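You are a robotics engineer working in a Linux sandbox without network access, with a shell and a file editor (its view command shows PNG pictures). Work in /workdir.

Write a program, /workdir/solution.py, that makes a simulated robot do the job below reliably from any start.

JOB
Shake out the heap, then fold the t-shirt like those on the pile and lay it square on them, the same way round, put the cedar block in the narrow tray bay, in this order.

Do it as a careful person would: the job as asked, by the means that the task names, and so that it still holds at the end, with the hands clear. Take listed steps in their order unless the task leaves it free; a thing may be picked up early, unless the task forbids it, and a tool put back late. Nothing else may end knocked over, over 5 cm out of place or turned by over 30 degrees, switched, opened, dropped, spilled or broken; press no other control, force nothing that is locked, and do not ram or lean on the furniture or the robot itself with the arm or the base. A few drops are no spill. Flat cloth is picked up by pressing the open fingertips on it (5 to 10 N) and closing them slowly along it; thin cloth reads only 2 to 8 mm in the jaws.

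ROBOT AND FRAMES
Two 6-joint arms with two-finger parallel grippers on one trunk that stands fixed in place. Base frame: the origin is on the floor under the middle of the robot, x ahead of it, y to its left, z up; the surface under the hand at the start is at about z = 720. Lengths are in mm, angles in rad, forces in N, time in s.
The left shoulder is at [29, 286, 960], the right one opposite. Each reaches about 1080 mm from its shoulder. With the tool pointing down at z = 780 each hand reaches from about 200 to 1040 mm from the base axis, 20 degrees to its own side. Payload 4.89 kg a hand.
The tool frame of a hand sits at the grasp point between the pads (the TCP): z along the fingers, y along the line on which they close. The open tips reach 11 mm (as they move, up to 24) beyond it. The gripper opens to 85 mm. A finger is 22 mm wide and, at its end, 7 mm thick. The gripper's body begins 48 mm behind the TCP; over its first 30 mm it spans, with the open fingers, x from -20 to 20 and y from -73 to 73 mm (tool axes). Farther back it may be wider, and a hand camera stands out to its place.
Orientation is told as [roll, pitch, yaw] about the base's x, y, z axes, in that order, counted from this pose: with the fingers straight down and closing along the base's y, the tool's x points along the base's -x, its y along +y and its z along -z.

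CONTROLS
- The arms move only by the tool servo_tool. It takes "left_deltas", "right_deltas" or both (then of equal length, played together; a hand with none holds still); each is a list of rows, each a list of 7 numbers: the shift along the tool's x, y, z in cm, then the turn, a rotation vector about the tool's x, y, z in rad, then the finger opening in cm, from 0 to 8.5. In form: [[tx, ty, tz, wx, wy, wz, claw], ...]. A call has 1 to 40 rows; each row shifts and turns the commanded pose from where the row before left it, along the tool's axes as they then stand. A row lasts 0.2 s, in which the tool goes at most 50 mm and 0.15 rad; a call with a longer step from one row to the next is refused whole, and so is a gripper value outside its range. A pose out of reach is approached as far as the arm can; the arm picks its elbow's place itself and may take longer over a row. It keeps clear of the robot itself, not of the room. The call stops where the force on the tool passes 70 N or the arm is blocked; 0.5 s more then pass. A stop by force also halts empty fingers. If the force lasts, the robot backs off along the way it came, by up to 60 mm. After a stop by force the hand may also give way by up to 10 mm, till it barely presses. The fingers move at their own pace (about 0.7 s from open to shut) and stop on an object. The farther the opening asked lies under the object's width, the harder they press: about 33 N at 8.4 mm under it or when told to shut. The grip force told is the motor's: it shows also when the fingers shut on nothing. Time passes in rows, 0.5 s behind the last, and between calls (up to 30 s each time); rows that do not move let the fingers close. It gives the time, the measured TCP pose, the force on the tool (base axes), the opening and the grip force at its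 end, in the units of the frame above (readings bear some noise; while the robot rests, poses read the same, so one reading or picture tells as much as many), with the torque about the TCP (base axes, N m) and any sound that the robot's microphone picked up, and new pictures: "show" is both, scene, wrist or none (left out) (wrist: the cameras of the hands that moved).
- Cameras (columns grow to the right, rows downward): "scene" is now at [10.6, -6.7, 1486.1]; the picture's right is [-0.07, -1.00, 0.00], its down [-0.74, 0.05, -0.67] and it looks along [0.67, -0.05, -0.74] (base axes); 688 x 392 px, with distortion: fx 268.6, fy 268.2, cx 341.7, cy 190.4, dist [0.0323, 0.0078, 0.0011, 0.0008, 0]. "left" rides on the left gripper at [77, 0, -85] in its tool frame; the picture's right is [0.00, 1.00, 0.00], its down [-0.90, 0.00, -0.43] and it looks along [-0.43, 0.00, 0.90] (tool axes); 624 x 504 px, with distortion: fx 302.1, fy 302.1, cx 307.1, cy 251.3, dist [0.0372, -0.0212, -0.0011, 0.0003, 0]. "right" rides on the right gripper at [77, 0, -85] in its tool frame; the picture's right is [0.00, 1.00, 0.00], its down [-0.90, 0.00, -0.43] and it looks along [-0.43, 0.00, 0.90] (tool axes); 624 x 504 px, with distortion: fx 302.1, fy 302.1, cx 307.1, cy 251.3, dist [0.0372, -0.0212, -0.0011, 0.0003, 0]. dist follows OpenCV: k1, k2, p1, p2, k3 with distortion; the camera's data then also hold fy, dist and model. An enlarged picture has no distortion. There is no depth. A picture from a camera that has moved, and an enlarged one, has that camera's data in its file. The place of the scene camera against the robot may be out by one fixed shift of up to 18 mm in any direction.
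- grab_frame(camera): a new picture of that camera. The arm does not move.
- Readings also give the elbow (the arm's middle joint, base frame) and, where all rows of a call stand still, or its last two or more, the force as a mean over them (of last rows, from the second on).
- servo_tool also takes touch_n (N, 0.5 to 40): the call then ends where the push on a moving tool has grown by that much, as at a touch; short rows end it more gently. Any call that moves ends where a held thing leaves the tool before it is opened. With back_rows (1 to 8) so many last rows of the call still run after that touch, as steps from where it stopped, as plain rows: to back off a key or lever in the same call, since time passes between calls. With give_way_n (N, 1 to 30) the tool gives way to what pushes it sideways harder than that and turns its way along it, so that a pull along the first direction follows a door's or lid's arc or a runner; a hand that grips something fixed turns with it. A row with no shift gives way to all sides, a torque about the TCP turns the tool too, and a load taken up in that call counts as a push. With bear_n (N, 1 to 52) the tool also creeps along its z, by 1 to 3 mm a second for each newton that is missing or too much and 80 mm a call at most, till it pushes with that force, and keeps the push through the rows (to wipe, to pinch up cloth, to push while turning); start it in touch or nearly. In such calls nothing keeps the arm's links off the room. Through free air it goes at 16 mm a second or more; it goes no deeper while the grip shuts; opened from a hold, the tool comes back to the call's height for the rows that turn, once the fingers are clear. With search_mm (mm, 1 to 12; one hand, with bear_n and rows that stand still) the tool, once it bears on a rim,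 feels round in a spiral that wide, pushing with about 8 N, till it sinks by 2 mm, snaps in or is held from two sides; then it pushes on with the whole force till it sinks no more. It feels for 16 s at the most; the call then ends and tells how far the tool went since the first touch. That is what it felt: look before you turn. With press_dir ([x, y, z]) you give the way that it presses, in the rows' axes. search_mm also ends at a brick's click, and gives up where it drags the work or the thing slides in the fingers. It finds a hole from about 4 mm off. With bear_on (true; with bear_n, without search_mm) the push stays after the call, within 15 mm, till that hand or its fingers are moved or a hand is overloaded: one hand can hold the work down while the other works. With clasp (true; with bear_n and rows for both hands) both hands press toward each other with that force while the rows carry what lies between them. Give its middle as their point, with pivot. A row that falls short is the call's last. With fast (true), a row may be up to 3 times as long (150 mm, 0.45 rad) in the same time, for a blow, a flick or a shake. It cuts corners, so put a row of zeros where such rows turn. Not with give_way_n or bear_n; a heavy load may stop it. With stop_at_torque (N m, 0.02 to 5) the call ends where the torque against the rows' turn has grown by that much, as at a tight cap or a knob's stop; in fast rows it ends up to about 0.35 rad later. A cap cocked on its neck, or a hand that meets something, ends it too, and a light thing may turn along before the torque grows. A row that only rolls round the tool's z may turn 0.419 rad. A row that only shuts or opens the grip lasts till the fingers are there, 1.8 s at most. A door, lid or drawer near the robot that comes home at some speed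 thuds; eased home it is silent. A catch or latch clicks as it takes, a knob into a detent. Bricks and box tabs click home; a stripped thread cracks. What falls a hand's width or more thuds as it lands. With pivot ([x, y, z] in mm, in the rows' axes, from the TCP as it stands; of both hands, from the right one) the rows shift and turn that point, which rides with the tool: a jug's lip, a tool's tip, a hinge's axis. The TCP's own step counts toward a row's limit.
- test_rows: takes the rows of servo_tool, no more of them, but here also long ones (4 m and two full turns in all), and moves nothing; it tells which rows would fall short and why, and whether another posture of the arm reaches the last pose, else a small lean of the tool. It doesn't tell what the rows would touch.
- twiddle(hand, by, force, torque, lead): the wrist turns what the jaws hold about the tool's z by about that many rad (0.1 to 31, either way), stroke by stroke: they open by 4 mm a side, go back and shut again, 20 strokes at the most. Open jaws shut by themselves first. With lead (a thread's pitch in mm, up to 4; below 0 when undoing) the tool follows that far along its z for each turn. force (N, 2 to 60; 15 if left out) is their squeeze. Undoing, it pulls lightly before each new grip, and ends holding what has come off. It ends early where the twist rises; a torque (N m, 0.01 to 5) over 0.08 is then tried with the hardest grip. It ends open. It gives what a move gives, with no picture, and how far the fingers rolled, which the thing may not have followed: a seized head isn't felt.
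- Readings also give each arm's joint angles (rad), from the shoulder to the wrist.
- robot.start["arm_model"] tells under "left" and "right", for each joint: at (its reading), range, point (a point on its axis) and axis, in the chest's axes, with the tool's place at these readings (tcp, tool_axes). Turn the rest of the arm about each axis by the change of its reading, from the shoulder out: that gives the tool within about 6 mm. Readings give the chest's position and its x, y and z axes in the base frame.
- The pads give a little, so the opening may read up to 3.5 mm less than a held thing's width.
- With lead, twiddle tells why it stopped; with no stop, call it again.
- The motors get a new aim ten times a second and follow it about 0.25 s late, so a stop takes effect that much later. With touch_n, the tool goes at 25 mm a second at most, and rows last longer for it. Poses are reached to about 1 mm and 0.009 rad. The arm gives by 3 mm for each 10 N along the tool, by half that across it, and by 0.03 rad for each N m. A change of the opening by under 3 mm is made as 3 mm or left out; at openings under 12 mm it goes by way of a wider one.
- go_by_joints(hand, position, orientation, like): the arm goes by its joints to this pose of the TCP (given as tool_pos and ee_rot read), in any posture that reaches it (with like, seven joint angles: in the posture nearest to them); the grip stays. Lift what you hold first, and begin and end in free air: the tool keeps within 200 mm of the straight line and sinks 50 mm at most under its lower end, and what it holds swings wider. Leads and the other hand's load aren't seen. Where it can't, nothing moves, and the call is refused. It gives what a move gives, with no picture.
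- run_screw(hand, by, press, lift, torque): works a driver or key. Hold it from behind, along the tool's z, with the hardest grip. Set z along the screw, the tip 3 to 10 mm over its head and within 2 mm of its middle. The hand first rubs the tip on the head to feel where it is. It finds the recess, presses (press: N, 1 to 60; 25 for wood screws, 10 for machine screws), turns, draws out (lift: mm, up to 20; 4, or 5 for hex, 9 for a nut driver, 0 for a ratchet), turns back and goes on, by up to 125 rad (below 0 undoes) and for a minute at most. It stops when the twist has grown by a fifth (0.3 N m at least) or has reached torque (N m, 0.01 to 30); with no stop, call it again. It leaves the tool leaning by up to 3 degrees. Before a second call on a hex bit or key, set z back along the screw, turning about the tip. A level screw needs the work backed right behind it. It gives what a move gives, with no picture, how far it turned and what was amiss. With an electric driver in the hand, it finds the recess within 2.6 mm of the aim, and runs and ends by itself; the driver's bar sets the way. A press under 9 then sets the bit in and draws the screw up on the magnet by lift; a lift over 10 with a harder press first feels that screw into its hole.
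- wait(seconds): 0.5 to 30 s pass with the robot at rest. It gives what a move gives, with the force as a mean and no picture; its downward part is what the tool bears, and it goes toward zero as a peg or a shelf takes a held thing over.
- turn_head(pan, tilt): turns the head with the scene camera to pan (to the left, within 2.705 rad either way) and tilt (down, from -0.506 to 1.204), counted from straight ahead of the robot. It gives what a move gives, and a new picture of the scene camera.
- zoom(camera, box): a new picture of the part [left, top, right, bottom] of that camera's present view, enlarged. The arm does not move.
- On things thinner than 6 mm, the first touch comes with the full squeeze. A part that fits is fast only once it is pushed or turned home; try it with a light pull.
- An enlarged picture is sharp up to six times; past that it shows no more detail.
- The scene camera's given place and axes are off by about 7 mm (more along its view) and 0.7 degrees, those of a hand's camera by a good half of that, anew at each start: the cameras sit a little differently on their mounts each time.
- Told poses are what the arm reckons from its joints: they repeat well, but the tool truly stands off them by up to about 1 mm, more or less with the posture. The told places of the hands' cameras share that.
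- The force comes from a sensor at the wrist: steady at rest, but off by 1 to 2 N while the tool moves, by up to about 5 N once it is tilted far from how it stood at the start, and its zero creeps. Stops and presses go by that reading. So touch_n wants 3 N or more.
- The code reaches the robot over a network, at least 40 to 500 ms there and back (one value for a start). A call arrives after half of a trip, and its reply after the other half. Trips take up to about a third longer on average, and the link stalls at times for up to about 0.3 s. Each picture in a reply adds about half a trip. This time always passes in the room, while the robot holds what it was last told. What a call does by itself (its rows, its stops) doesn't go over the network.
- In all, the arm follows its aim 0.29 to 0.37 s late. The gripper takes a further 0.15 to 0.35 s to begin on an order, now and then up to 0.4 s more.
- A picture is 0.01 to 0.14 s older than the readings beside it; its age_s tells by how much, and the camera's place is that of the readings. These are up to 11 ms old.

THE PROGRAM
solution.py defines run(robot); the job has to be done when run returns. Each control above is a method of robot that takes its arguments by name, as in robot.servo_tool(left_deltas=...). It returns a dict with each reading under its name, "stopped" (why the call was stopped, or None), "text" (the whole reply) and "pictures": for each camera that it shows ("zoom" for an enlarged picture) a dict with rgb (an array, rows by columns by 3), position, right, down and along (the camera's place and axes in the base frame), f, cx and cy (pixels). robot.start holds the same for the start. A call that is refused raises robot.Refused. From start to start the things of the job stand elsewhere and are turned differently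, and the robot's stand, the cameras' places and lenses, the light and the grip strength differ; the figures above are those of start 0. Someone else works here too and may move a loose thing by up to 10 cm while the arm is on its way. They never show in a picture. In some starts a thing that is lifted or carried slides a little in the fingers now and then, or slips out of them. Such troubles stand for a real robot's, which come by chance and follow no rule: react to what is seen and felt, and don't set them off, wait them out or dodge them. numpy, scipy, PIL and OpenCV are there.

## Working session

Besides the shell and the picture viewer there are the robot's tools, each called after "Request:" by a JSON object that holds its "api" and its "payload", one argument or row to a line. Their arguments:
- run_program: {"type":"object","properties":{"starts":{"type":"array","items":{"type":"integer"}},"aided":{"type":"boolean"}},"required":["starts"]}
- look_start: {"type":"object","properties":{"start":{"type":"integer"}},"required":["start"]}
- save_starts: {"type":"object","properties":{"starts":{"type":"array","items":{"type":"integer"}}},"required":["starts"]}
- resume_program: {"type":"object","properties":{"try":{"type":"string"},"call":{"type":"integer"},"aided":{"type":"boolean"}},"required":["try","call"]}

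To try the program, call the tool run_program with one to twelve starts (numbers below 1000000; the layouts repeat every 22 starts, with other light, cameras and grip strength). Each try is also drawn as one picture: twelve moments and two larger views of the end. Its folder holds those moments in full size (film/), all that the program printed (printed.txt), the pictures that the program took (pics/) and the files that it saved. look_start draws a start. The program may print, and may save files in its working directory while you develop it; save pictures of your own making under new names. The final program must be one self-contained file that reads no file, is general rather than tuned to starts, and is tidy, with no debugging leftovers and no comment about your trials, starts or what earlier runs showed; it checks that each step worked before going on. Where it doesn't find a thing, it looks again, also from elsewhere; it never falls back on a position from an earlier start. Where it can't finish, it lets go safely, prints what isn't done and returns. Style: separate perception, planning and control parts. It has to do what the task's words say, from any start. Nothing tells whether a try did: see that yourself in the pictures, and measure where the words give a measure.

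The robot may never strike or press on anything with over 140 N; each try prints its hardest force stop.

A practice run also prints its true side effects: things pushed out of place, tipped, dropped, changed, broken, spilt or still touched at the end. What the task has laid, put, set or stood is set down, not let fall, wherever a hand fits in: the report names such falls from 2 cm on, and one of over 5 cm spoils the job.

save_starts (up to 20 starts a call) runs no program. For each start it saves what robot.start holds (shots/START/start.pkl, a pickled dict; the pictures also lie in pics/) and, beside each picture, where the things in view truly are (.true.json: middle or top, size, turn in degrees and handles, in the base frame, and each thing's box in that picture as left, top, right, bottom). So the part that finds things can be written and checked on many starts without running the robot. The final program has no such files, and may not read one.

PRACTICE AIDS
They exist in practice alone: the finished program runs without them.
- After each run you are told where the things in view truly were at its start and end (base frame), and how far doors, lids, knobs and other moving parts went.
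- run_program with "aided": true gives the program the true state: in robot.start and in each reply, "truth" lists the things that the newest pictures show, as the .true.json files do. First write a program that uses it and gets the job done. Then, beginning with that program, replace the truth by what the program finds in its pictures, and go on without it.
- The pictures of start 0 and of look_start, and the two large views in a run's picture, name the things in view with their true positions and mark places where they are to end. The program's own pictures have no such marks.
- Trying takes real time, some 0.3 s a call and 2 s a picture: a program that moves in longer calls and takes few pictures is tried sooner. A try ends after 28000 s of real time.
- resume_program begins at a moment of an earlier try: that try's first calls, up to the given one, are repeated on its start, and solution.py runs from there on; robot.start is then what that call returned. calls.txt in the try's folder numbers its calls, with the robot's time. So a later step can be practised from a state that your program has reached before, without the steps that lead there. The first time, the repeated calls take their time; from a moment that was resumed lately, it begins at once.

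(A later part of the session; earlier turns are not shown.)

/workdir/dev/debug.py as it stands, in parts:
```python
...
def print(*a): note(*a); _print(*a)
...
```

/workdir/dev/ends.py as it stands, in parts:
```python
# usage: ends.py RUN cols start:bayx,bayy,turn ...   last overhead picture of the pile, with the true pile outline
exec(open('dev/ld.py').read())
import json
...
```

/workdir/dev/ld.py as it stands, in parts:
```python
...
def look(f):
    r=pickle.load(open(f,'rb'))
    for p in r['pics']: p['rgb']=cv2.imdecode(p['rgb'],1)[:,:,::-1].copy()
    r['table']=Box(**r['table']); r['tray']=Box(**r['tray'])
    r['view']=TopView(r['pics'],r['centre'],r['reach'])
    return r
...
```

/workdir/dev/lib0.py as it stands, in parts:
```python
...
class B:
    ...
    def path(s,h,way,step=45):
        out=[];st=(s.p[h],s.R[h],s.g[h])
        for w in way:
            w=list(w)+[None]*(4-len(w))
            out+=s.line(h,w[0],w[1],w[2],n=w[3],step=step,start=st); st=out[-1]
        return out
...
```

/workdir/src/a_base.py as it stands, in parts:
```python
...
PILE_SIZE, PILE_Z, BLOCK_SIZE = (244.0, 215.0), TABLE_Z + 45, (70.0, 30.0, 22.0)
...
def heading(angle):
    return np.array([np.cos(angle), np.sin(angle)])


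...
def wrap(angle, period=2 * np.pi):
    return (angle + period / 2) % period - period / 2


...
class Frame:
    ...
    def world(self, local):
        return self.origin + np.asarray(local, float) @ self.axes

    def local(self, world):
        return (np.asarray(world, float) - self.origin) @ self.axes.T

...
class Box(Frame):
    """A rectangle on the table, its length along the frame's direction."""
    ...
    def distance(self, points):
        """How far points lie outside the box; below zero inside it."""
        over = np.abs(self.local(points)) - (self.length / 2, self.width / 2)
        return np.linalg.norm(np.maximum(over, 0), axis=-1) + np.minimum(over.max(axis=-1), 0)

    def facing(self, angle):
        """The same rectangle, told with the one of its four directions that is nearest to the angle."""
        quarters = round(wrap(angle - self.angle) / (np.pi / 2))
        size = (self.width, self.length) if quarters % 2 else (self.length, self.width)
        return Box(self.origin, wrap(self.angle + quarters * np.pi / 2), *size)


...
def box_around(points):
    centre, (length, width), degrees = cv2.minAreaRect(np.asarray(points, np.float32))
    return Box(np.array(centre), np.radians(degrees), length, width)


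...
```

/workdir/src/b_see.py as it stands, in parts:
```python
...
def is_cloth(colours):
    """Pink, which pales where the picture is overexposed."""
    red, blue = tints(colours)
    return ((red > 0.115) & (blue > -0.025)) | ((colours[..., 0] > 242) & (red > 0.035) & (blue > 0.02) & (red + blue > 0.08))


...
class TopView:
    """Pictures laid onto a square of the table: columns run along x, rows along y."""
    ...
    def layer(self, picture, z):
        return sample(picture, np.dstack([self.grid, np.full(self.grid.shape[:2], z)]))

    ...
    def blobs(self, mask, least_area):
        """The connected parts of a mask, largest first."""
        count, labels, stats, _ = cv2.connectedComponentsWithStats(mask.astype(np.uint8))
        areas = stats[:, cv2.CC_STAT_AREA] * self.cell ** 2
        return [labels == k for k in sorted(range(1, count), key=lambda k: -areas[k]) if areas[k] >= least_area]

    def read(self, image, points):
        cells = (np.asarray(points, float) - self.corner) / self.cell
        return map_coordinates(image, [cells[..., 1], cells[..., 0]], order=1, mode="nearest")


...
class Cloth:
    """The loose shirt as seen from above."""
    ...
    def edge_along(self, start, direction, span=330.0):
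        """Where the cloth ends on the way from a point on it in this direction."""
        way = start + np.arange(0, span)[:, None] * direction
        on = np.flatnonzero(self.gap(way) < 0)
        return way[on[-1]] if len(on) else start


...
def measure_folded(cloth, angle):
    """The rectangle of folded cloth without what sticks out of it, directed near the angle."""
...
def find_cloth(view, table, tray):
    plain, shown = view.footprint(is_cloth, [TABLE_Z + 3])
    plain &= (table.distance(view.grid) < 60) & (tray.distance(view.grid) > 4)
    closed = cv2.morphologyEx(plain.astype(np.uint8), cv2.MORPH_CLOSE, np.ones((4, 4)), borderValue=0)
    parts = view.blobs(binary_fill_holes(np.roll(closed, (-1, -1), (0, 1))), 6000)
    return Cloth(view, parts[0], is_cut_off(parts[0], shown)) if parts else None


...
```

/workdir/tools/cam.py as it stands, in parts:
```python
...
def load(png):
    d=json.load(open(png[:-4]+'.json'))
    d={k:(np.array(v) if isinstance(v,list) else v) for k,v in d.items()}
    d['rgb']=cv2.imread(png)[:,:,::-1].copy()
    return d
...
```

View /workdir/v/l.png

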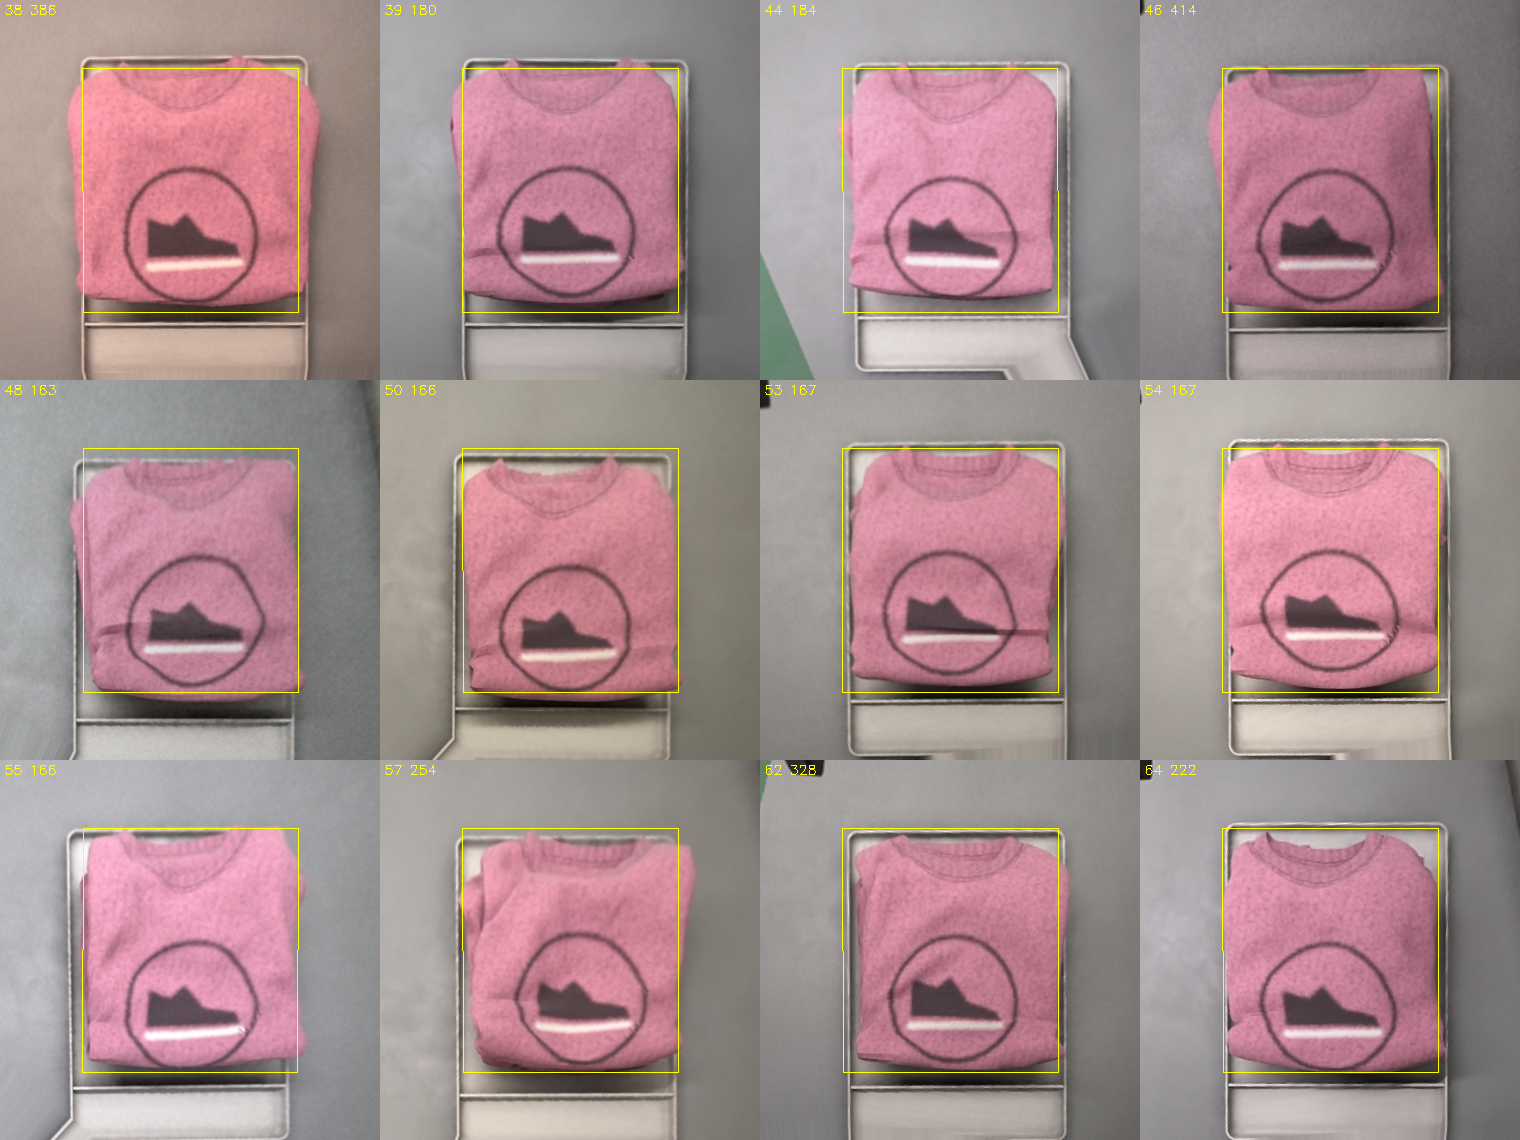

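```bash
cd /workdir && cat src/b_see.py
```

```text
# ---------------------------------------------------------------- perception

FINGER_SHADES = [np.array([(0, 400), (160, 303), (212, 303), (212, 375), (165, 504), (0, 504)]),
                 np.array([(624, 400), (464, 303), (402, 303), (402, 375), (450, 504), (624, 504)])]


def project(picture, points):
    """Pixels of points in the base frame."""
    offset = points - np.asarray(picture["position"], float)
    depth = np.maximum(offset @ np.asarray(picture["along"], float), 1e-3)
    x, y = offset @ np.asarray(picture["right"], float) / depth, offset @ np.asarray(picture["down"], float) / depth
    if picture.get("dist") is not None:
        k1, k2, p1, p2, k3 = picture["dist"]
        r2 = np.minimum(x * x + y * y, 3.0)
        k = 1 + r2 * (k1 + r2 * (k2 + r2 * k3))
        x, y = x * k + 2 * p1 * x * y + p2 * (r2 + 2 * x * x), y * k + p1 * (r2 + 2 * y * y) + 2 * p2 * x * y
    return np.stack([picture["cx"] + picture["f"] * x, picture["cy"] + picture.get("fy", picture["f"]) * y], -1)


def sample(picture, points):
    """Colours at a grid of points, and which of them the picture shows; open fingers hide a part of a hand's."""
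    pixels = np.clip(project(picture, points), -1e4, 1e4).astype(np.float32)
    free = np.ones(picture["rgb"].shape[:2], np.uint8)
    if picture.get("hand"):
        cv2.fillPoly(free, FINGER_SHADES, 0)
    colours = cv2.remap(np.ascontiguousarray(picture["rgb"]), pixels, None, cv2.INTER_LINEAR, None, cv2.BORDER_REPLICATE)
    return colours, cv2.remap(free, pixels, None, cv2.INTER_NEAREST) > 0


def tints(colours):
    """Red against green and blue against green, both free of brightness."""
    red, green, blue = np.moveaxis(cv2.GaussianBlur(colours.astype(np.float32), (0, 0), 0.8), -1, 0)
    return (red - green) / (red + green + 12), (blue - green) / (blue + green + 12)


def is_cloth(colours):
    """Pink, which pales where the picture is overexposed."""
    red, blue = tints(colours)
    return ((red > 0.115) & (blue > -0.025)) | ((colours[..., 0] > 242) & (red > 0.035) & (blue > 0.02) & (red + blue > 0.08))


def is_ink(colours, cloth):
    """The dark parts of the print, told from the brightness of the cloth in this mask."""
    red = cv2.GaussianBlur(colours[..., 0], (0, 0), 0.8)
    return red < 0.58 * np.median(red[cloth])


def is_mat(colours):
    red, blue = tints(colours)
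    return (red + blue < -0.11) & (red < -0.02)


def is_wood(colours):
    red, blue = tints(colours)
    return (red > 0.09) & (blue < -0.035)


class TopView:
    """Pictures laid onto a square of the table: columns run along x, rows along y."""

    def __init__(self, pictures, centre, reach, cell=2.0):
        self.pictures, self.cell = pictures, cell
        self.corner = np.asarray(centre, float) - reach
        steps = np.arange(0, 2 * reach, cell)
        self.grid = self.corner + np.stack(np.meshgrid(steps, steps), -1)

    def layer(self, picture, z):
        return sample(picture, np.dstack([self.grid, np.full(self.grid.shape[:2], z)]))

    def footprint(self, test, heights):
        """Where all pictures that show a spot agree on the colour at all these heights, and what is shown at all."""
        agreed, shown = np.ones(self.grid.shape[:2], bool), np.zeros(self.grid.shape[:2], bool)
        for picture in self.pictures:
            for z in heights:
                colours, free = self.layer(picture, z)
                agreed &= test(colours) | ~free
                shown |= free
        return agreed & shown, shown

    def blobs(self, mask, least_area):
        """The connected parts of a mask, largest first."""
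        count, labels, stats, _ = cv2.connectedComponentsWithStats(mask.astype(np.uint8))
        areas = stats[:, cv2.CC_STAT_AREA] * self.cell ** 2
        return [labels == k for k in sorted(range(1, count), key=lambda k: -areas[k]) if areas[k] >= least_area]

    def read(self, image, points):
        cells = (np.asarray(points, float) - self.corner) / self.cell
        return map_coordinates(image, [cells[..., 1], cells[..., 0]], order=1, mode="nearest")


def is_cut_off(mask, shown):
    border = np.pad(~shown[1:-1, 1:-1], 1, constant_values=True)
    return bool((cv2.dilate(mask.astype(np.uint8), np.ones((5, 5))) & border).sum() > 10)


def solid_area(mask, cell):
    """The area of a mask without its thin lines."""
    return float(cv2.morphologyEx(mask.astype(np.uint8), cv2.MORPH_OPEN, np.ones((4, 4))).sum()) * cell ** 2


def find_mat(view):
    """The rectangle of the mat, however it is turned."""
    points = np.zeros((0, 2))
    for part in view.blobs(view.footprint(is_mat, [TABLE_Z])[0], 1500):
        box = box_around(np.vstack([points, view.grid[part]]))
        if max(box.length, box.width) < MAT_SIZE[0] + 25 and min(box.length, box.width) < MAT_SIZE[1] + 25:
            points = np.vstack([points, view.grid[part]])
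    mat = box_around(points) if len(points) else None
    return mat if mat and min(mat.length, mat.width) > MAT_SIZE[1] - 35 else None


def grey_gains(pictures, mat):
    """The factors for red, green and blue that make the table beside the mat grey in one camera's pictures."""
    samples = []
    for picture in pictures:
        view = TopView([picture], mat.origin, 360, 4.0)
        colours, free = view.layer(picture, TABLE_Z)
        bare = free & (np.abs(mat.distance(view.grid) - 45) < 30) & ~is_cloth(colours) & ~is_mat(colours)
        samples.append(colours[bare & (colours.max(axis=2) < 250) & (colours.min(axis=2) > 40)].astype(float))
    samples = np.vstack(samples)
    return np.clip(np.median(samples[:, :1] / samples, axis=0), 0.7, 1.4) if len(samples) > 200 else np.ones(3)


def balanced(picture, gains):
    return dict(picture, rgb=np.clip(picture["rgb"] * gains + 0.5, 0, 255).astype(np.uint8))


def camera_axes(picture):
    return np.array([picture[name] for name in ("right", "down", "along")], float)


def remounted(picture, error):
    """The picture with its camera shifted and turned by a mount error, told in the camera's own axes."""
    axes = camera_axes(picture)
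    right, down, along = Rotation.from_rotvec(error[3:]).as_matrix().T @ axes
    return dict(picture, position=np.asarray(picture["position"], float) + error[:3] @ axes,
                right=right, down=down, along=along)


def calibrate_on_mat(pictures, mat):
    """The mount errors of the hands' cameras that make all their pictures agree on the mat, and that mat."""
    sightings = []
    for picture in pictures:
        view = TopView([picture], mat.origin, 340, 1.5)
        colours, free = view.layer(picture, TABLE_Z)
        green = is_mat(colours).astype(np.uint8)
        hidden = cv2.dilate((~free | is_cloth(colours) | is_wood(colours)).astype(np.uint8), np.ones((17, 17)))
        edge = (green > cv2.erode(green, np.ones((3, 3)))) & (hidden == 0) & (np.abs(mat.distance(view.grid)) < 20)
        points = view.grid[edge][::4]
        rays = (np.c_[points, np.full(len(points), TABLE_Z)] - picture["position"]) @ camera_axes(picture).T
        sightings.append((picture, rays))
    spread = np.tile([4.0, 4.0, 4.0, 0.007, 0.007, 0.007], 2)

    def build(x):
        errors = dict(zip(HANDS, (x[:12] * spread).reshape(2, 6)))
        return errors, Box(mat.origin + x[12:14], mat.angle + x[14] / 200, mat.length + x[15], mat.width + x[16])

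    def misses(x):
        errors, box = build(x)
        result = [x[:12], x[12:] / 20]
        for picture, rays in sightings:
            true = remounted(picture, errors[picture["hand"]])
            ways = rays @ camera_axes(true)
            hits = true["position"] + ways * ((TABLE_Z - true["position"][2]) / ways[:, 2:])
            off = box.distance(hits[:, :2])
            result.append(0.3 * off / (1 + (off / 3) ** 2) ** 0.25)
        return np.concatenate(result)

    return build(least_squares(misses, np.zeros(17), max_nfev=40).x)


def find_heap_and_pile(view, mat):
    """Rough places of the two patches of cloth near the mat; the heap is the nearer one."""
    parts = view.blobs(binary_fill_holes(view.footprint(is_cloth, [TABLE_Z + 40])[0]), 5000)
    places = sorted((view.grid[part].mean(axis=0) for part in parts), key=lambda p: norm(p - mat.origin))
    places = [p for p in places if norm(p - mat.origin) < 700]
    return places[:2] if len(places) > 1 else None


def find_pile(view, near, top_z=PILE_Z):
    """The pile's top shirt, directed from its print to its collar."""
    cloth, shown = view.footprint(is_cloth, [top_z - 8])
    closed = cv2.morphologyEx(cloth.astype(np.uint8), cv2.MORPH_CLOSE, np.ones((int(16 / view.cell),) * 2))
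    parts = view.blobs(binary_fill_holes(closed), 25000)
    if not parts:
        return None
    part = min(parts, key=lambda p: norm(view.grid[p].mean(axis=0) - near))
    pile = box_around(view.grid[part])
    printed = (pile.distance(view.grid) < -22) & is_ink(view.layer(view.pictures[0], top_z)[0], part)
    if is_cut_off(part, shown) or printed.sum() * view.cell ** 2 < 400:
        return None
    return pile.facing(angle_of(pile.origin - view.grid[printed].mean(axis=0)))


def find_tray(view, pile):
    """The tray under the pile, directed away from its narrow bay, from the bright lines of rim and divider."""
    colours, _ = view.layer(view.pictures[0], TRAY_RIM_Z)
    light = cv2.GaussianBlur(np.log(colours.min(axis=2).astype(np.float32) + 10), (0, 0), 0.8 / view.cell)
    ridge = np.minimum(cv2.morphologyEx(light, cv2.MORPH_TOPHAT, np.ones((int(9 / view.cell),) * 2)), 0.15)
    ridge = cv2.GaussianBlur(ridge, (0, 0), 1.2 / view.cell)
    ridge[is_cloth(colours)] = 0
    x, y = TRAY_SIZE[0] / 2 - 2, TRAY_SIZE[1] / 2 - 2
    divider = np.linspace((BAY_WIDTH / 2 + 2 - BAY_OFFSET, -y), (BAY_WIDTH / 2 + 2 - BAY_OFFSET, y), 40)
    lines = np.vstack([outline_points(rectangle((-x, x), (-y, y)), 6), divider])

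    def dimness(place):
        return -view.read(ridge, Frame(place[:2], place[2] / 150).world(lines)).mean()

    guesses = [np.r_[pile.world((-end * along, across)), 150 * (pile.angle + turn + (end < 0) * np.pi)]
               for end in (1, -1) for along in range(4, 50, 3) for across in range(-18, 19, 3)
               for turn in np.arange(-0.08, 0.081, 0.02)]
    start = min(guesses, key=dimness)
    best = minimize(dimness, start, method="Nelder-Mead", options={"initial_simplex": start + 2 * np.eye(4, 3)})
    return Box(best.x[:2], wrap(best.x[2] / 150), *TRAY_SIZE) if best.fun < -0.035 else None


def find_block(view, within, foot_z=TABLE_Z):
    """The block's footprint, with its length along its direction."""
    wood, shown = view.footprint(is_wood, [foot_z + 2, foot_z + BLOCK_SIZE[2] - 2])
    for part in view.blobs(wood & (within.distance(view.grid) < 0), 700):
        block = box_around(view.grid[part])
        block = block if block.length > block.width else block.facing(block.angle + np.pi / 2)
        if abs(block.length - BLOCK_SIZE[0]) < 18 and abs(block.width - BLOCK_SIZE[1]) < 15 and not is_cut_off(part, shown):
            return block
    return None


class Cloth:
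    """The loose shirt as seen from above."""

    def __init__(self, view, mask, cut_off):
        self.view, self.mask, self.cut_off = view, mask, cut_off
        self.points = view.grid[mask]
        self.centre, self.area = self.points.mean(axis=0), len(self.points) * view.cell ** 2
        contour = max(cv2.findContours(mask.astype(np.uint8), cv2.RETR_EXTERNAL, cv2.CHAIN_APPROX_NONE)[0], key=len)
        self.outline = outline_points(view.corner + contour[:, 0] * view.cell, 3.0)
        outside, inside = (cv2.distanceTransform(m.astype(np.uint8), cv2.DIST_L2, 5) for m in (~mask, mask))
        self.gaps = (outside - inside) * view.cell

    def gap(self, points):
        """How far points lie off the cloth; below zero on it."""
        return self.view.read(self.gaps, points)

    def shows_print(self):
        ink = self.view.footprint(lambda colours: is_ink(colours, self.mask), [TABLE_Z + 5])[0]
        return solid_area(ink & (self.gaps < -40), self.view.cell) > 500

    def tips(self, radius=45.0):
        """Corners that stick out: (place, direction into the cloth, share of a disc there that is cloth)."""
        size = 2 * int(radius / self.view.cell) + 1
        disc = cv2.getStructuringElement(cv2.MORPH_ELLIPSE, (size, size)).astype(np.float32)
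        shares = self.view.read(cv2.filter2D(self.mask.astype(np.float32), -1, disc / disc.sum()), self.outline)
        lowest = np.min([np.roll(shares, k) for k in range(-10, 11)], axis=0)
        found = []
        for k in np.flatnonzero((shares <= lowest) & (shares < 0.42)):
            tip = self.outline[k]
            near = self.points[np.linalg.norm(self.points - tip, axis=1) < radius]
            found.append((tip, unit(near.mean(axis=0) - tip), float(shares[k])))
        return found

    def tip_near(self, place, within):
        tips = [tip for tip in self.tips() if norm(tip[0] - place) < within]
        return min(tips, key=lambda tip: norm(tip[0] - place)) if tips else None

    def edge_along(self, start, direction, span=330.0):
        """Where the cloth ends on the way from a point on it in this direction."""
        way = start + np.arange(0, span)[:, None] * direction
        on = np.flatnonzero(self.gap(way) < 0)
        return way[on[-1]] if len(on) else start


def measure_flat(cloth, frame):
    """The shirt's frame as its sides and hem give it, and the worst flaw in the outline of its body."""
    def edges(stations, way):
        return frame.local([cloth.edge_along(frame.world(at), heading(frame.angle + way)) for at in stations])

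    along, across = np.arange(230.0, 431, 20), np.arange(-120.0, 121, 20)
    for _ in range(2):
        left, right = (edges([(u, 0) for u in along], way)[:, 1] for way in (np.pi / 2, -np.pi / 2))
        hem, top = (edges([(230, v) for v in across], way)[:, 0] for way in (0, np.pi))
        slope, offset = np.polyfit(along, (left + right) / 2, 1)
        frame = Frame(frame.world((np.median(hem) - HEM_U, offset)), frame.angle + slope)
    shoulders = np.interp(np.abs(across), HALF_SHIRT[:3, 1], HALF_SHIRT[:3, 0])
    return frame, float(np.abs(np.r_[left - right - 2 * BODY_V, hem - HEM_U, top - shoulders]).max())


def measure_folded(cloth, angle):
    """The rectangle of folded cloth without what sticks out of it, directed near the angle."""
    box = box_around(cloth.points).facing(angle)
    for _ in range(2):
        along, across = np.linspace(-0.4, 0.4, 17) * box.length, np.linspace(-0.35, 0.35, 9) * box.width
        left, right, front, back = (box.local([cloth.edge_along(box.world(at), heading(box.angle + way)) for at in stations])
                                    for stations, way in ((np.outer(along, (1, 0)), np.pi / 2), (np.outer(along, (1, 0)), -np.pi / 2),
                                                          (np.outer(across, (0, 1)), 0), (np.outer(across, (0, 1)), np.pi)))
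        slope, offset, *_ = theilslopes((left + right)[:, 1] / 2, along)
        ends = np.percentile(front[:, 0], 80), np.median(back[:, 0])
        box = Box(box.world((np.mean(ends), offset)), box.angle + slope, ends[0] - ends[1], float(np.median((left - right)[:, 1])))
    return box


def worst_bulge(cloth, box):
    """The point of the outline that sticks out most over the long sides of a box, and by how much."""
    over = np.abs(box.local(cloth.outline)[:, 1]) - box.width / 2
    return cloth.outline[np.argmax(over)], float(over.max())


def measure_stack(view, pile):
    """For the top shirt: how far it hangs over the pile's edges, sticks out of its own, and has its print out of place."""
    frame = Box(pile.origin, pile.angle, *PILE_SIZE)
    cloth = is_cloth(view.layer(view.pictures[0], PILE_Z + 12)[0]) & (frame.distance(view.grid) < 90)
    parts = view.blobs(cv2.morphologyEx(binary_fill_holes(cloth).astype(np.uint8), cv2.MORPH_OPEN, np.ones((9, 9))), 25000)
    if not parts:
        return np.inf, np.inf, np.inf
    top = Cloth(view, parts[0], False)
    overhang = float((np.abs(frame.local(top.outline)) - np.divide(PILE_SIZE, 2)).max())
    sticking_out = worst_bulge(top, measure_folded(top, pile.angle))[1]
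    ink = is_ink(view.layer(view.pictures[0], PILE_Z + 26)[0], top.mask)
    ink &= (frame.distance(view.grid) < -15) & (frame.local(view.grid)[..., 0] < 40)
    marks = view.blobs(cv2.morphologyEx(ink.astype(np.uint8), cv2.MORPH_OPEN, np.ones((9, 9))), 500)
    print_off = np.abs(frame.local(view.grid[marks[0]].mean(axis=0)) - PRINT_PLACE).max() if marks else np.inf
    return overhang, sticking_out, float(print_off)


def find_cloth(view, table, tray):
    plain, shown = view.footprint(is_cloth, [TABLE_Z + 3])
    plain &= (table.distance(view.grid) < 60) & (tray.distance(view.grid) > 4)
    closed = cv2.morphologyEx(plain.astype(np.uint8), cv2.MORPH_CLOSE, np.ones((4, 4)), borderValue=0)
    parts = view.blobs(binary_fill_holes(np.roll(closed, (-1, -1), (0, 1))), 6000)
    return Cloth(view, parts[0], is_cut_off(parts[0], shown)) if parts else None


def hangs_print_toward(picture, left, right):
    """Whether the shirt that hangs by its hem between these two points shows its print to this camera."""
    across, drop = np.meshgrid(np.arange(-170, 170, 2.0), np.arange(80, 420, 2.0))
    points = (left + right) / 2 + across[..., None] * unit(left - right) - drop[..., None] * np.array([0, 0, 1])
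    colours = sample(picture, points)[0]
    cloth, red = binary_fill_holes(is_cloth(colours)), tints(colours)[0]
    return cloth.any() and solid_area(cloth & is_ink(colours, cloth) & (red < 0.6 * np.median(red[cloth])), 2.0) > 200


@dataclass(frozen=True)
class Lie:
    """How the shirt lies: flat in this frame, but for the part beyond a crease, which is turned over."""
    frame: Frame
    crease: Frame = None
    misfit: float = 0.0

    def beyond(self, points):
        return self.crease.local(points)[..., 0] if self.crease else np.full(np.shape(points)[:-1], -1.0)

    def place(self, points):
        """Where points of the flat shirt lie."""
        points = np.asarray(points, float)
        if self.crease:
            points = points - 2 * np.maximum(self.beyond(points), 0)[..., None] * heading(self.crease.angle)
        return self.frame.world(points)

    def layers(self):
        """The outlines of the flat part and of the turned one."""
        beyond, result = self.beyond(SHIRT), []
        for sign in (-1, 1):
            kept = []
            for k in range(len(SHIRT)):
                if sign * beyond[k] * sign * beyond[k - 1] < 0:
                    kept.append(SHIRT[k - 1] + (SHIRT[k] - SHIRT[k - 1]) * beyond[k - 1] / (beyond[k - 1] - beyond[k]))
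                if sign * beyond[k] >= 0:
                    kept.append(SHIRT[k])
            result.append(self.place(kept) if len(kept) > 2 else None)
        return result

    def open_corner(self, cloth, point, released):
        """The tip of the cloth that is this corner of the shirt, unless the other layer hides it."""
        place, beyond = self.place(point), float(self.beyond(point))
        if not self.crease:
            return cloth.tip_near(place, 100)
        ends = [xy for xy in released if norm(xy - place) < 130]
        if ends and abs(beyond) < 85:
            return cloth.tip_near(ends[0], 65)
        return None if self.is_doubled(point) else cloth.tip_near(place, 65)

    def flanks(self, cloth):
        """Told like tips: the two edges of the flat shirt low on its sleeves, from where it hangs short and even."""
        outs = [side * left_of(heading(self.frame.angle)) for side in (1, -1)]
        return [(cloth.edge_along(self.frame.world((160, 0)), out), -out, 0.5) for out in outs]

    def is_doubled(self, point, margin=22.0):
        """Whether the other layer lies over, under or close to this point of the shirt."""
        other = self.layers()[int(self.beyond(point) < 0)]
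        return other is not None and cv2.pointPolygonTest(other.astype(np.float32), tuple(self.place(point)), True) > -margin

    def open_shoulder(self, cloth, side):
        """Told like a tip: the outermost place on the shoulder seam of that side where the cloth lies by itself."""
        for v in range(250, 90, -10):
            seam = np.array([np.interp(v, HALF_SHIRT[:4, 1], HALF_SHIRT[:4, 0]), side * v])
            inward = np.array([0.86, -0.51 * side])
            inside, edge = self.place([seam + 50 * inward, seam])
            if not self.is_doubled(seam + 15 * inward, 30.0) and norm(edge - inside) > 49:
                seen = cloth.edge_along(inside, unit(edge - inside), 110)
                return (seen, unit(inside - edge), 0.5) if norm(seen - edge) < 35 else None
        return None


class ShirtFit:
    """Fits the shirt's pattern, flat or with one crease, to the outline of the cloth."""
    CELL = 4.0

    def __init__(self, cloth):
        self.cloth = cloth
        self.corner = cloth.centre - 460
        steps = np.arange(0, 920, self.CELL)
        gaps = cloth.gap(self.corner + np.stack(np.meshgrid(steps, steps), -1))
        self.price = (np.sign(gaps) * np.minimum(1 + np.abs(gaps) / 25, 3)).astype(np.float32)
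        self.all_missed = -float(self.price[gaps < 0].sum())

    def misfit(self, lie):
        """The area where pattern and cloth differ, counted more the deeper it is, as a share of the cloth's."""
        drawn = np.zeros(self.price.shape, np.uint8)
        for layer in lie.layers():
            if layer is not None:
                cv2.fillPoly(drawn, [np.round((layer - self.corner) / self.CELL * 16).astype(np.int32)], 255, cv2.LINE_AA, 4)
        return (float((self.price * drawn).sum()) / 255 + self.all_missed) * self.CELL ** 2 / self.cloth.area

    def refined(self, lie):
        middle = np.array([220.0, 0.0])

        def build(x):
            angle = lie.frame.angle + x[2] / 200
            frame = Frame(lie.frame.world(middle) + x[:2] - Frame(np.zeros(2), angle).world(middle), angle)
            crease = lie.crease and Frame(lie.crease.world((x[3], 0)), lie.crease.angle + x[4] / 200)
            return Lie(frame, crease)

        count = 5 if lie.crease else 3
        best = minimize(lambda x: self.misfit(build(x)), np.zeros(count), method="Nelder-Mead",
                        options={"initial_simplex": 14 * np.eye(count + 1, count), "xatol": 0.7, "fatol": 1e-3})
        return replace(build(best.x), misfit=best.fun)

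    def centred(self, lie):
        middle = np.mean(np.vstack([outline_points(x, 20) for x in lie.layers() if x is not None]), axis=0)
        return replace(lie, frame=Frame(lie.frame.origin + self.cloth.outline.mean(axis=0) - middle, lie.frame.angle))

    def flat(self):
        guesses = [self.centred(Lie(Frame(np.zeros(2), a))) for a in np.arange(0, 2 * np.pi, np.pi / 18)]
        return min(map(self.refined, sorted(guesses, key=self.misfit)[:3]), key=lambda lie: lie.misfit)

    def creased(self, held):
        """The best lie with a crease between the two places where the hands let go."""
        rim, span, guesses = outline_points(SHIRT, 18), norm(held[1] - held[0]), []
        middle = (held[0] + held[1]) / 2
        toward = np.sign(left_of(held[1] - held[0]) @ (self.cloth.centre - middle))
        for a in rim:
            for b in rim[np.abs(np.linalg.norm(rim - a, axis=1) - min(span + 15, 530)) < 34]:
                angle = angle_of(held[1] - held[0]) - angle_of(b - a)
                crease = Frame((a + b) / 2, angle_of(-toward * left_of(b - a)))
                if crease.local((230.0, 0.0))[0] < 25:
                    guesses.append(Lie(Frame(middle - Frame(np.zeros(2), angle).world((a + b) / 2), angle), crease))
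        best = []
        for guess in sorted(guesses, key=self.misfit):
            if len(best) < 6 and all(abs(wrap(guess.frame.angle - b.frame.angle)) > 0.3 for b in best):
                best.append(guess)
        return min(map(self.refined, best), key=lambda lie: lie.misfit) if best else None
```

```bash
cd /workdir && ls runs | cut -d_ -f1 | uniq -c | tr '\n' ' '; grep -h "shirt {" runs/*/log.txt | cut -c1-700 | tail -5; grep -c STACK runs/*/log.txt | grep -v ":0" | tr '\n' ' '
```

```text
      1 003       4 004       8 005       1 006       1 007       1 008       2 009      12 010       2 011       3 012      12 013      12 014       1 015       1 016       1 017      12 018      12 019      12 020   top2 tray [ 652. -274.] a-135 350x245 pile [ 637. -293.] a-135 235x211 shirt {'centre': [642.0, -295.0, 779.0], 'corners': [[638.0, -149.0, 789.0], [486.0, -314.0, 769.0], [633.0, -454.0, 764.0], [789.0, -284.0, 780.0]], 'top_z': 803.0, 'own_corners': [[650.0, -438.0, 767.0], [529.0, -298.0, 776.0], [599.0, -267.0, 780.0], [665.0, -339.0, 775.0]], 'lies_open': 0.3, 'neck': [560.0, -396.0, 758.0]}
  top3 tray [ 757. -336.] a0 350x245 pile [ 782. -333.] a0 235x211 shirt {'centre': [774.0, -326.0, 779.0], 'corners': [[893.0, -220.0, 764.0], [662.0, -230.0, 780.0], [674.0, -433.0, 789.0], [898.0, -423.0, 769.0]], 'top_z': 803.0, 'own_corners': [[870.0, -219.0, 766.0], [857.0, -404.0, 776.0], [785.0, -377.0, 780.0], [789.0, -279.0, 775.0]], 'lies_open': 0.3, 'neck': [904.0, -312.0, 758.0]}
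  top1 tray [ 591. -244.] a-171 350x245 pile [ 566. -249.] a-169 234x207 shirt {'centre': [522.0, -261.0, 775.0], 'corners': [[611.0, -145.0, 792.0], [377.0, -167.0, 730.0], [397.0, -358.0, 743.0], [615.0, -367.0, 776.0]], 'top_z': 823.0, 'own_corners': [[388.0, -329.0, 737.0], [381.0, -210.0, 743.0], [508.0, -268.0, 770.0], [551.0, -256.0, 772.0]], 'lies_open': 0.29, 'neck': [470.0, -274.0, 796.0]}
  top1 tray [ 576. -247.] a-171 350x245 pile [ 551. -253.] a-170 233x208 shirt {'centre': [526.0, -260.0, 780.0], 'corners': [[616.0, -144.0, 778.0], [390.0, -173.0, 778.0], [452.0, -372.0, 784.0], [626.0, -362.0, 784.0]], 'top_z': 838.0, 'own_corners': [[499.0, -346.0, 838.0], [409.0, -214.0, 774.0], [497.0, -263.0, 771.0], [561.0, -262.0, 776.0]], 'lies_open': 0.26, 'neck': [505.0, -280.0, 801.0]}
  top1 tray [ 594. -243.] a-171 350x245 pile [ 569. -250.] a-170 233x208 shirt {'centre': [572.0, -247.0, 779.0], 'corners': [[653.0, -133.0, 785.0], [441.0, -172.0, 763.0], [472.0, -377.0, 763.0], [689.0, -333.0, 793.0]], 'top_z': 803.0, 'own_corners': [[521.0, -365.0, 771.0], [474.0, -172.0, 770.0], [505.0, -258.0, 773.0], [579.0, -235.0, 777.0]], 'lies_open': 0.3, 'neck': [450.0, -295.0, 758.0]}
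runs/014_start0/log.txt:2 runs/014_start1/log.txt:2 runs/014_start11/log.txt:2 runs/014_start13/log.txt:2 runs/014_start15/log.txt:2 runs/014_start17/log.txt:2 runs/014_start19/log.txt:2 runs/014_start3/log.txt:2 runs/014_start5/log.txt:2 runs/014_start7/log.txt:2 runs/014_start9/log.txt:2 runs/015_start7/log.txt:1 runs/016_start7/log.txt:1 runs/017_start7/log.txt:1 runs/018_start24/log.txt:1 runs/018_start25/log.txt:1 runs/018_start26/log.txt:2 runs/018_start27/log.txt:1 runs/018_start28/log.txt:1 runs/018_start29/log.txt:1 runs/018_start31/log.txt:1 runs/018_start32/log.txt:1 runs/018_start34/log.txt:1 runs/018_start42/log.txt:1 runs/019_start33/log.txt:2 runs/019_start35/log.txt:1 runs/019_start36/log.txt:1 runs/019_start37/log.txt:1 runs/019_start40/log.txt:1 runs/019_start41/log.txt:1 runs/019_start45/log.txt:1 runs/019_start47/log.txt:1 runs/019_start49/log.txt:1 runs/019_start51/log.txt:1 runs/019_start52/log.txt:1 runs/019_start56/log.txt:1 
```

```bash
cd /workdir && grep -h -E "packet|strip |STACK" runs/01[89]_*/log.txt | cut -c1-100 | head -80; cat runs/019_start40/log.txt | cut -c1-160 | tail -50
```

```text
   strip [798.  42.] a3 470x193 fill0.99 out10
   packet [795.  36.] a1 241x195 fill0.97 out3
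STACK over 18 out 8 print 12 top None
   strip [804. 173.] a0 480x205 fill1.00 out7
   packet [710. 171.] a1 244x205 fill0.99 out7
STACK over 10 out 6 print 5 top None
   strip [720. 117.] a6 469x200 fill0.99 out12
   packet [756. 129.] a4 229x213 fill0.97 out12
STACK over 20 out 15 print 11 top None
   strip [712. 100.] a-3 453x199 fill0.99 out9
   packet [777.  99.] a-3 226x202 fill0.95 out3
STACK over 7 out 6 print 14 top None
   strip [685.  82.] a5 468x208 fill0.99 out9
   packet [763.  83.] a2 234x213 fill0.98 out8
STACK over 13 out 8 print 8 top None
   strip [730. 163.] a-5 473x197 fill1.00 out10
   packet [743. 166.] a-5 234x206 fill0.98 out4
STACK over 15 out 12 print 18 top None
   strip [729.  68.] a4 457x197 fill1.00 out25
   packet [790.  74.] a3 232x197 fill0.95 out5
STACK over 13 out 11 print 151 top None
   strip [771.  73.] a9 478x191 fill0.98 out10
   packet [759.  69.] a9 239x193 fill0.98 out6
STACK over 10 out 8 print 10 top None
   strip [769.  82.] a3 484x199 fill0.98 out8
   packet [768.  83.] a4 239x203 fill0.99 out7
STACK over 10 out 9 print 9 top None
   strip [656. 142.] a0 475x203 fill1.00 out8
   packet [744. 142.] a1 241x209 fill0.98 out6
STACK over 9 out 7 print 6 top None
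   strip [737.  27.] a3 475x216 fill0.99 out9
   packet [793.  26.] a3 236x219 fill0.98 out6
STACK over 13 out 8 print 15 top None
   strip [728. 111.] a3 477x202 fill0.99 out13
   packet [751. 101.] a0 239x207 fill0.97 out3
STACK over 26 out 6 print 21 top None
   strip [725. 108.] a0 480x197 fill0.99 out6
   packet [755. 107.] a-1 237x201 fill0.98 out4
STACK over 19 out 4 print 21 top None
   strip [752.  96.] a0 463x197 fill1.00 out21
   packet [768. 100.] a0 230x202 fill0.99 out5
STACK over 5 out 6 print 15 top None
   strip [768.  47.] a5 474x196 fill1.00 out12
   packet [781.  63.] a7 242x206 fill0.97 out6
STACK over 16 out 10 print 9 top None
   strip [759.  45.] a-6 470x202 fill1.00 out14
   packet [803.  40.] a-8 238x201 fill0.98 out5
STACK over 20 out 8 print 9 top None
   strip [807. 144.] a-2 472x195 fill0.98 out9
   packet [743. 144.] a-2 248x192 fill0.99 out6
STACK over 15 out 14 print 3 top None
   strip [806.  68.] a2 476x201 fill1.00 out10
   packet [774.  67.] a1 243x203 fill0.98 out6
STACK over 16 out 7 print 7 top None
   strip [736. 128.] a-12 480x199 fill0.99 out6
   packet [783. 120.] a-13 237x206 fill0.98 out6
STACK over 15 out 7 print 9 top None
   strip [801. 174.] a2 475x205 fill0.99 out16
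   packet [716. 170.] a1 237x205 fill0.98 out6
STACK over 9 out 7 print 10 top None
   strip [690.  73.] a3 475x201 fill1.00 out13
   packet [769.  66.] a3 239x206 fill0.98 out6
STACK over 12 out 10 print 11 top None
   strip [741.  32.] a2 469x205 fill1.00 out15
   packet [796.  35.] a4 236x211 fill0.98 out5
STACK over 13 out 11 print 1 top None
   strip [763.  72.] a2 474x204 fill0.99 out13
   packet [774.  73.] a3 245x221 fill0.96 out9
STACK over 13 out 6 print 11 top None
   strip [633. 131.] a4 478x196 fill1.00 out12
   packet [732. 137.] a5 238x196 fill0.98 out6
STACK over 11 out 11 print 7 top None
  print toward False
> change_hands c115 t259 r2782
  look10 c121 area 99  None
  pinch {'l': (5.9, [593.0, 7.0], 0.0), 'r': (3.3, [910.0, -10.0], 0.19)}
  span 348
> lay_toward_robot c130 t294 r2963
  look11 c136 area 172  None
  flat 0.104 [1019.  147.] 179 print False
  flaw 15
  flaw 15
> slide c136 t309 r3020
  look12 c143 area 172  None
  flat 0.109 [1053.  151.] 180 print False
  flaw 18
> fold_side c143 t320 r3099
  pinch {'r': (3.6, [608.0, 315.0], 0.1), 'l': (5.6, [937.0, 395.0], 0.0)}
  look13 c152 area 130  None
> fold_side c152 t346 r3208
  pinch {'l': (2.3, [611.0, -1.0], 0.45), 'r': (4.0, [960.0, -57.0], 0.33)}
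  look14 c162 area 91  None
> tuck_in c162 t372 r3306
  pinch {'l': (2.0, [572.0, 43.0], 0.0)}
  look15 c171 area 91  None
   strip [807. 144.] a-2 472x195 fill0.98 out9
> fold_across c171 t387 r3350
  pinch {'l': (3.3, [583.0, 230.0], 0.0), 'r': (2.6, [575.0, 74.0], 0.0)}
  look16 c181 area 47  None
   packet [743. 144.] a-2 248x192 fill0.99 out6
> stack c181 t405 r3428
  tray [ 777. -309.] a14 350x245 pile [ 799. -301.] a16 234x206 None
  trip ['[ 777. -309.] a14 350x245', '[ 777. -234.] a78 350x245', '[ 687. -158.] a199 350x245'] -1.57
> slide_tray c183 t410 r3436
  tray [ 686. -156.] a-162 350x245 pile [ 663. -166.] a-162 233x208 None
> lay c192 t438 r3466
  pinch {'l': (8.2, [642.0, 226.0], 0.0), 'r': (7.3, [635.0, 71.0], 0.0)}
STACK over 15 out 14 print 3 top None
> put_down c201 t464 r3621
> return_tray c201 t464 r3621
> slide_tray c201 t464 r3621
  top1 tray [ 775. -306.] a14 350x245 pile [ 799. -297.] a15 233x208 shirt None
  block [621. 400.] a74 70x30 None
> take c212 t490 r3657
> pass_on c217 t496 r3662
> set_down c218 t498 r3665
  block [673. 209.] a74 68x30 None
> take c223 t507 r3673
> carry_to_bay c228 t514 r3679
> set_down c229 t519 r3685
  block [ 641. -340.] a104 72x34 None
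end c235 t528 r3695
```

```bash
cd /workdir && cat > dev/sizes.py <<'EOF'
# widths along the stacked shirt (collar to fold) and its extents, from stackNN.pkl
exec(open('dev/ld.py').read())
for f in sorted(sum((glob.glob(f'runs/{r}_start*/stack*.pkl') for r in sys.argv[1:]),[])):
    r=pickle.load(open(f,'rb'))
    for p in r['pics']: p['rgb']=cv2.imdecode(p['rgb'],1)[:,:,::-1].copy()
    pile=Box(**r['pile']); view=TopView(r['pics'],r['centre'],r['reach'],1.0)
    frame=Box(pile.origin,pile.angle,*PILE_SIZE)
    cloth=is_cloth(view.layer(view.pictures[0],PILE_Z+12)[0])&(frame.distance(view.grid)<90)
    parts=view.blobs(cv2.morphologyEx(binary_fill_holes(cloth).astype(np.uint8),cv2.MORPH_OPEN,np.ones((9,9))),25000)
    top=Cloth(view,parts[0],False); L=frame.local(top.outline)
    w=[frame.local(top.edge_along(frame.world((u,0)),heading(pile.angle+np.pi/2)))[1]-frame.local(top.edge_along(frame.world((u,0)),heading(pile.angle-np.pi/2)))[1] for u in (80,50,20,-20,-60,-90)]
    b=box_around(top.points).facing(pile.angle)
    print(f[5:16].ljust(12),f[-6:-4],'w',np.round(w).astype(int),'u',L[:,0].min().round(),L[:,0].max().round(),'v',L[:,1].min().round(),L[:,1].max().round(),'box %.0fx%.0f a%.0f'%(b.length,b.width,np.degrees(wrap(b.angle-pile.angle))),'fill %.2f'%(top.area/b.length/b.width))
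EOF
python3 dev/sizes.py 018 019
```

```text
018_start24  01 w [195 203 204 201 196 195] u -140.0 117.0 v -105.0 104.0 box 257x209 a0 fill 0.91
018_start25  01 w [209 219 217 214 208 209] u -127.0 132.0 v -117.0 111.0 box 265x221 a-3 fill 0.88
018_start26  01 w [214 248 244 228 221 214] u -134.0 115.0 v -123.0 128.0 box 245x251 a3 fill 0.86
018_start26  02 w [207 213 215 204 203 202] u -129.0 116.0 v -112.0 106.0 box 240x217 a-4 fill 0.93
018_start27  01 w [219 233 226 217 214 212] u -124.0 127.0 v -113.0 120.0 box 251x233 a2 fill 0.88
018_start28  01 w [201 233 235 219 208 199] u -136.0 113.0 v -117.0 121.0 box 249x237 a1 fill 0.88
018_start29  01 w [194 213 218 206 199 197] u -134.0 115.0 v -105.0 116.0 box 247x221 a2 fill 0.90
018_start31  01 w [199 212 205 198 196 195] u -132.0 117.0 v -109.0 104.0 box 250x214 a0 fill 0.90
018_start32  01 w [201 212 222 206 201 202] u -132.0 116.0 v -108.0 114.0 box 248x223 a1 fill 0.90
018_start34  01 w [218 225 226 217 213 208] u -129.0 125.0 v -116.0 113.0 box 251x229 a1 fill 0.91
018_start42  01 w [206 223 223 217 215 214] u -135.0 119.0 v -112.0 115.0 box 253x227 a0 fill 0.91
019_start33  01 w [200 214 222 218 211 210] u -148.0 113.0 v -107.0 117.0 box 260x224 a1 fill 0.92
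019_start33  02 w [201 208 211 207 204 201] u -141.0 116.0 v -98.0 114.0 box 255x212 a2 fill 0.94
019_start35  01 w [207 212 215 208 206 203] u -127.0 114.0 v -112.0 107.0 box 242x216 a-1 fill 0.92
019_start36  01 w [201 208 218 215 203 201] u -138.0 118.0 v -109.0 113.0 box 253x222 a3 fill 0.90
019_start37  01 w [190 210 216 211 206 199] u -142.0 109.0 v -112.0 107.0 box 249x219 a-2 fill 0.92
019_start40  01 w [212 234 224 215 199 197] u -130.0 133.0 v -114.0 122.0 box 264x235 a-3 fill 0.85
019_start41  01 w [208 218 222 215 208 209] u -138.0 121.0 v -109.0 116.0 box 259x226 a0 fill 0.90
019_start45  01 w [208 211 210 203 203 204] u -137.0 114.0 v -109.0 107.0 box 250x217 a-1 fill 0.92
019_start47  01 w [212 220 222 216 213 205] u -125.0 123.0 v -108.0 117.0 box 248x225 a-1 fill 0.90
019_start49  01 w [201 211 222 208 206 203] u -134.0 117.0 v -107.0 119.0 box 251x226 a-0 fill 0.89
019_start51  01 w [219 234 229 216 214 216] u -126.0 128.0 v -120.0 118.0 box 250x238 a2 fill 0.87
019_start52  01 w [220 221 218 213 218 222] u -130.0 135.0 v -120.0 117.0 box 269x229 a-2 fill 0.88
019_start56  01 w [202 221 213 211 202 204] u -133.0 120.0 v -106.0 116.0 box 250x222 a1 fill 0.90
```

```bash
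cd /workdir && cat > dev/profiles.py <<'EOF'
exec(open('dev/ld.py').read())
import re
for d in sorted(sum((glob.glob(f'runs/{r}_start*') for r in sys.argv[1:]),[])):
    if not os.path.exists(d+'/log.txt'): continue
    last=None
    for line in open(d+'/log.txt'):
        m=re.match(r'\s+look(\d+) ',line)
        if m: last=int(m.group(1))
        m=re.match(r'\s+(strip|packet) \[.*\] a(-?\d+)',line)
        if m:
            r=look(d+f'/look{last:02d}.pkl'); c=find_cloth(r['view'],r['table'],r['tray']); b=measure_folded(c,np.radians(float(m.group(2))))
            us=[b.length/2-x for x in (35,65,95,135,175,205)]+([b.length/2-x for x in (280,350,420)] if m.group(1)=='strip' else [])
            l=[b.local(c.edge_along(b.world((u,0)),heading(b.angle+np.pi/2)))[1] for u in us]; rr=[b.local(c.edge_along(b.world((u,0)),heading(b.angle-np.pi/2)))[1] for u in us]
            print(d[5:].ljust(12),m.group(1).ljust(6),last,np.round(np.subtract(l,rr)).astype(int), 'L',np.round(l).astype(int) if m.group(1)=='strip' else '')
EOF
python3 dev/profiles.py 018 019
```

```text
018_start24  strip  10 [194 191 192 190 191 195 197 195 185] L [95 94 96 94 95 99 98 98 91]
018_start24  packet 11 [191 195 195 196 197 199] L 
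018_start25  strip  21 [201 205 203 201 203 208 213 209 205] L [101 103 102 100 102 104 107 105 102]
018_start25  packet 22 [205 207 205 205 205 205] L 
018_start26  strip  9 [214 216 210 204 202 202 200 196 182] L [106 111 106 102 102 103 102  99  90]
018_start26  packet 10 [218 225 221 214 209 195] L 
018_start26  strip  24 [205 204 203 199 197 197 199 199 187] L [ 98 101 101  99 102 100 101 100  93]
018_start26  packet 25 [204 203 203 203 200 197] L 
018_start27  strip  9 [202 212 212 209 207 209 207 203 194] L [ 98 104 105 104 105 106 105 101  96]
018_start27  packet 10 [210 213 211 213 209 211] L 
018_start28  strip  13 [206 212 208 202 198 197 198 194 187] L [100 102 102 101 100  99  98  97  93]
018_start28  packet 14 [208 209 210 204 197 200] L 
018_start29  strip  22 [200 200 200 197 196 195 199 199 186] L [ 99  99  99  99  98  97 100 100  89]
018_start29  packet 23 [197 198 197 200 195 192] L 
018_start31  strip  8 [179 183 182 181 183 187 194 194 194] L [89 92 91 91 91 94 96 97 96]
018_start31  packet 9 [194 197 195 193 190 189] L 
018_start32  strip  8 [211 211 206 196 195 197 199 195 185] L [106 104 102  96  98 100 100  98  92]
018_start32  packet 9 [210 211 210 202 200 202] L 
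018_start34  strip  18 [209 211 211 203 201 201 203 207 199] L [103 105 103 101 101 101 101 103  97]
018_start34  packet 19 [209 213 211 209 207 207] L 
018_start42  strip  13 [213 217 218 217 215 216 215 213 207] L [106 108 108 108 108 109 108 106 102]
018_start42  packet 14 [217 219 220 221 218 217] L 
019_start33  strip  8 [200 203 203 199 197 201 203 204 196] L [ 96  99 101  99 101 103 103 101  97]
019_start33  packet 9 [206 205 209 207 201 205] L 
019_start33  strip  17 [197 197 197 197 193 195 199 197 195] L [94 94 96 98 99 99 99 97 96]
019_start33  packet 18 [201 199 202 199 197 201] L 
019_start35  strip  9 [191 196 199 197 197 199 197 193 191] L [ 90  95  98  98  98 100  99  95  91]
019_start35  packet 10 [199 203 203 201 201 203] L 
019_start36  strip  9 [198 202 200 198 196 196 196 191 192] L [ 97 100 100  99  99  99  97  96  94]
019_start36  packet 10 [201 210 211 207 203 199] L 
019_start37  strip  13 [196 200 200 200 200 201 205 204 200] L [ 98  98  99 101 101 102 102 102  99]
019_start37  packet 14 [194 201 203 201 199 203] L 
019_start40  strip  15 [181 181 183 187 190 195 199 199 193] L [ 89  88  89  94  97  99 101  99  96]
019_start40  packet 16 [191 191 187 191 193 197] L 
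019_start41  strip  8 [197 199 199 196 195 199 205 207 202] L [ 95  96  97  97  98 101 102 103  98]
019_start41  packet 9 [201 205 203 203 201 203] L 
019_start45  strip  11 [194 196 200 197 195 200 201 201 198] L [ 97  98 100  99  99 101 101 100 100]
019_start45  packet 12 [210 208 208 205 202 201] L 
019_start47  strip  15 [189 195 199 203 203 203 209 211 203] L [ 91  96  99 102 103 104 106 104 100]
019_start47  packet 16 [201 201 205 209 207 205] L 
019_start49  strip  10 [199 201 201 199 199 201 203 205 197] L [ 97 100  99  99 101 102 102 103  98]
019_start49  packet 11 [206 207 210 204 205 203] L 
019_start51  strip  18 [201 205 210 208 205 206 205 203 201] L [100 101 105 104 104 104 102 102  97]
019_start51  packet 19 [204 211 212 212 210 210] L 
019_start52  strip  10 [193 203 209 216 215 215 205 195 187] L [100 103 103 105 106 106 102  98  90]
019_start52  packet 11 [207 209 218 222 221 221] L 
019_start56  strip  11 [191 193 193 196 197 199 203 202 191] L [ 97  97  97  98  98 100 103 100  96]
019_start56  packet 12 [193 194 194 195 197 200] L 
```

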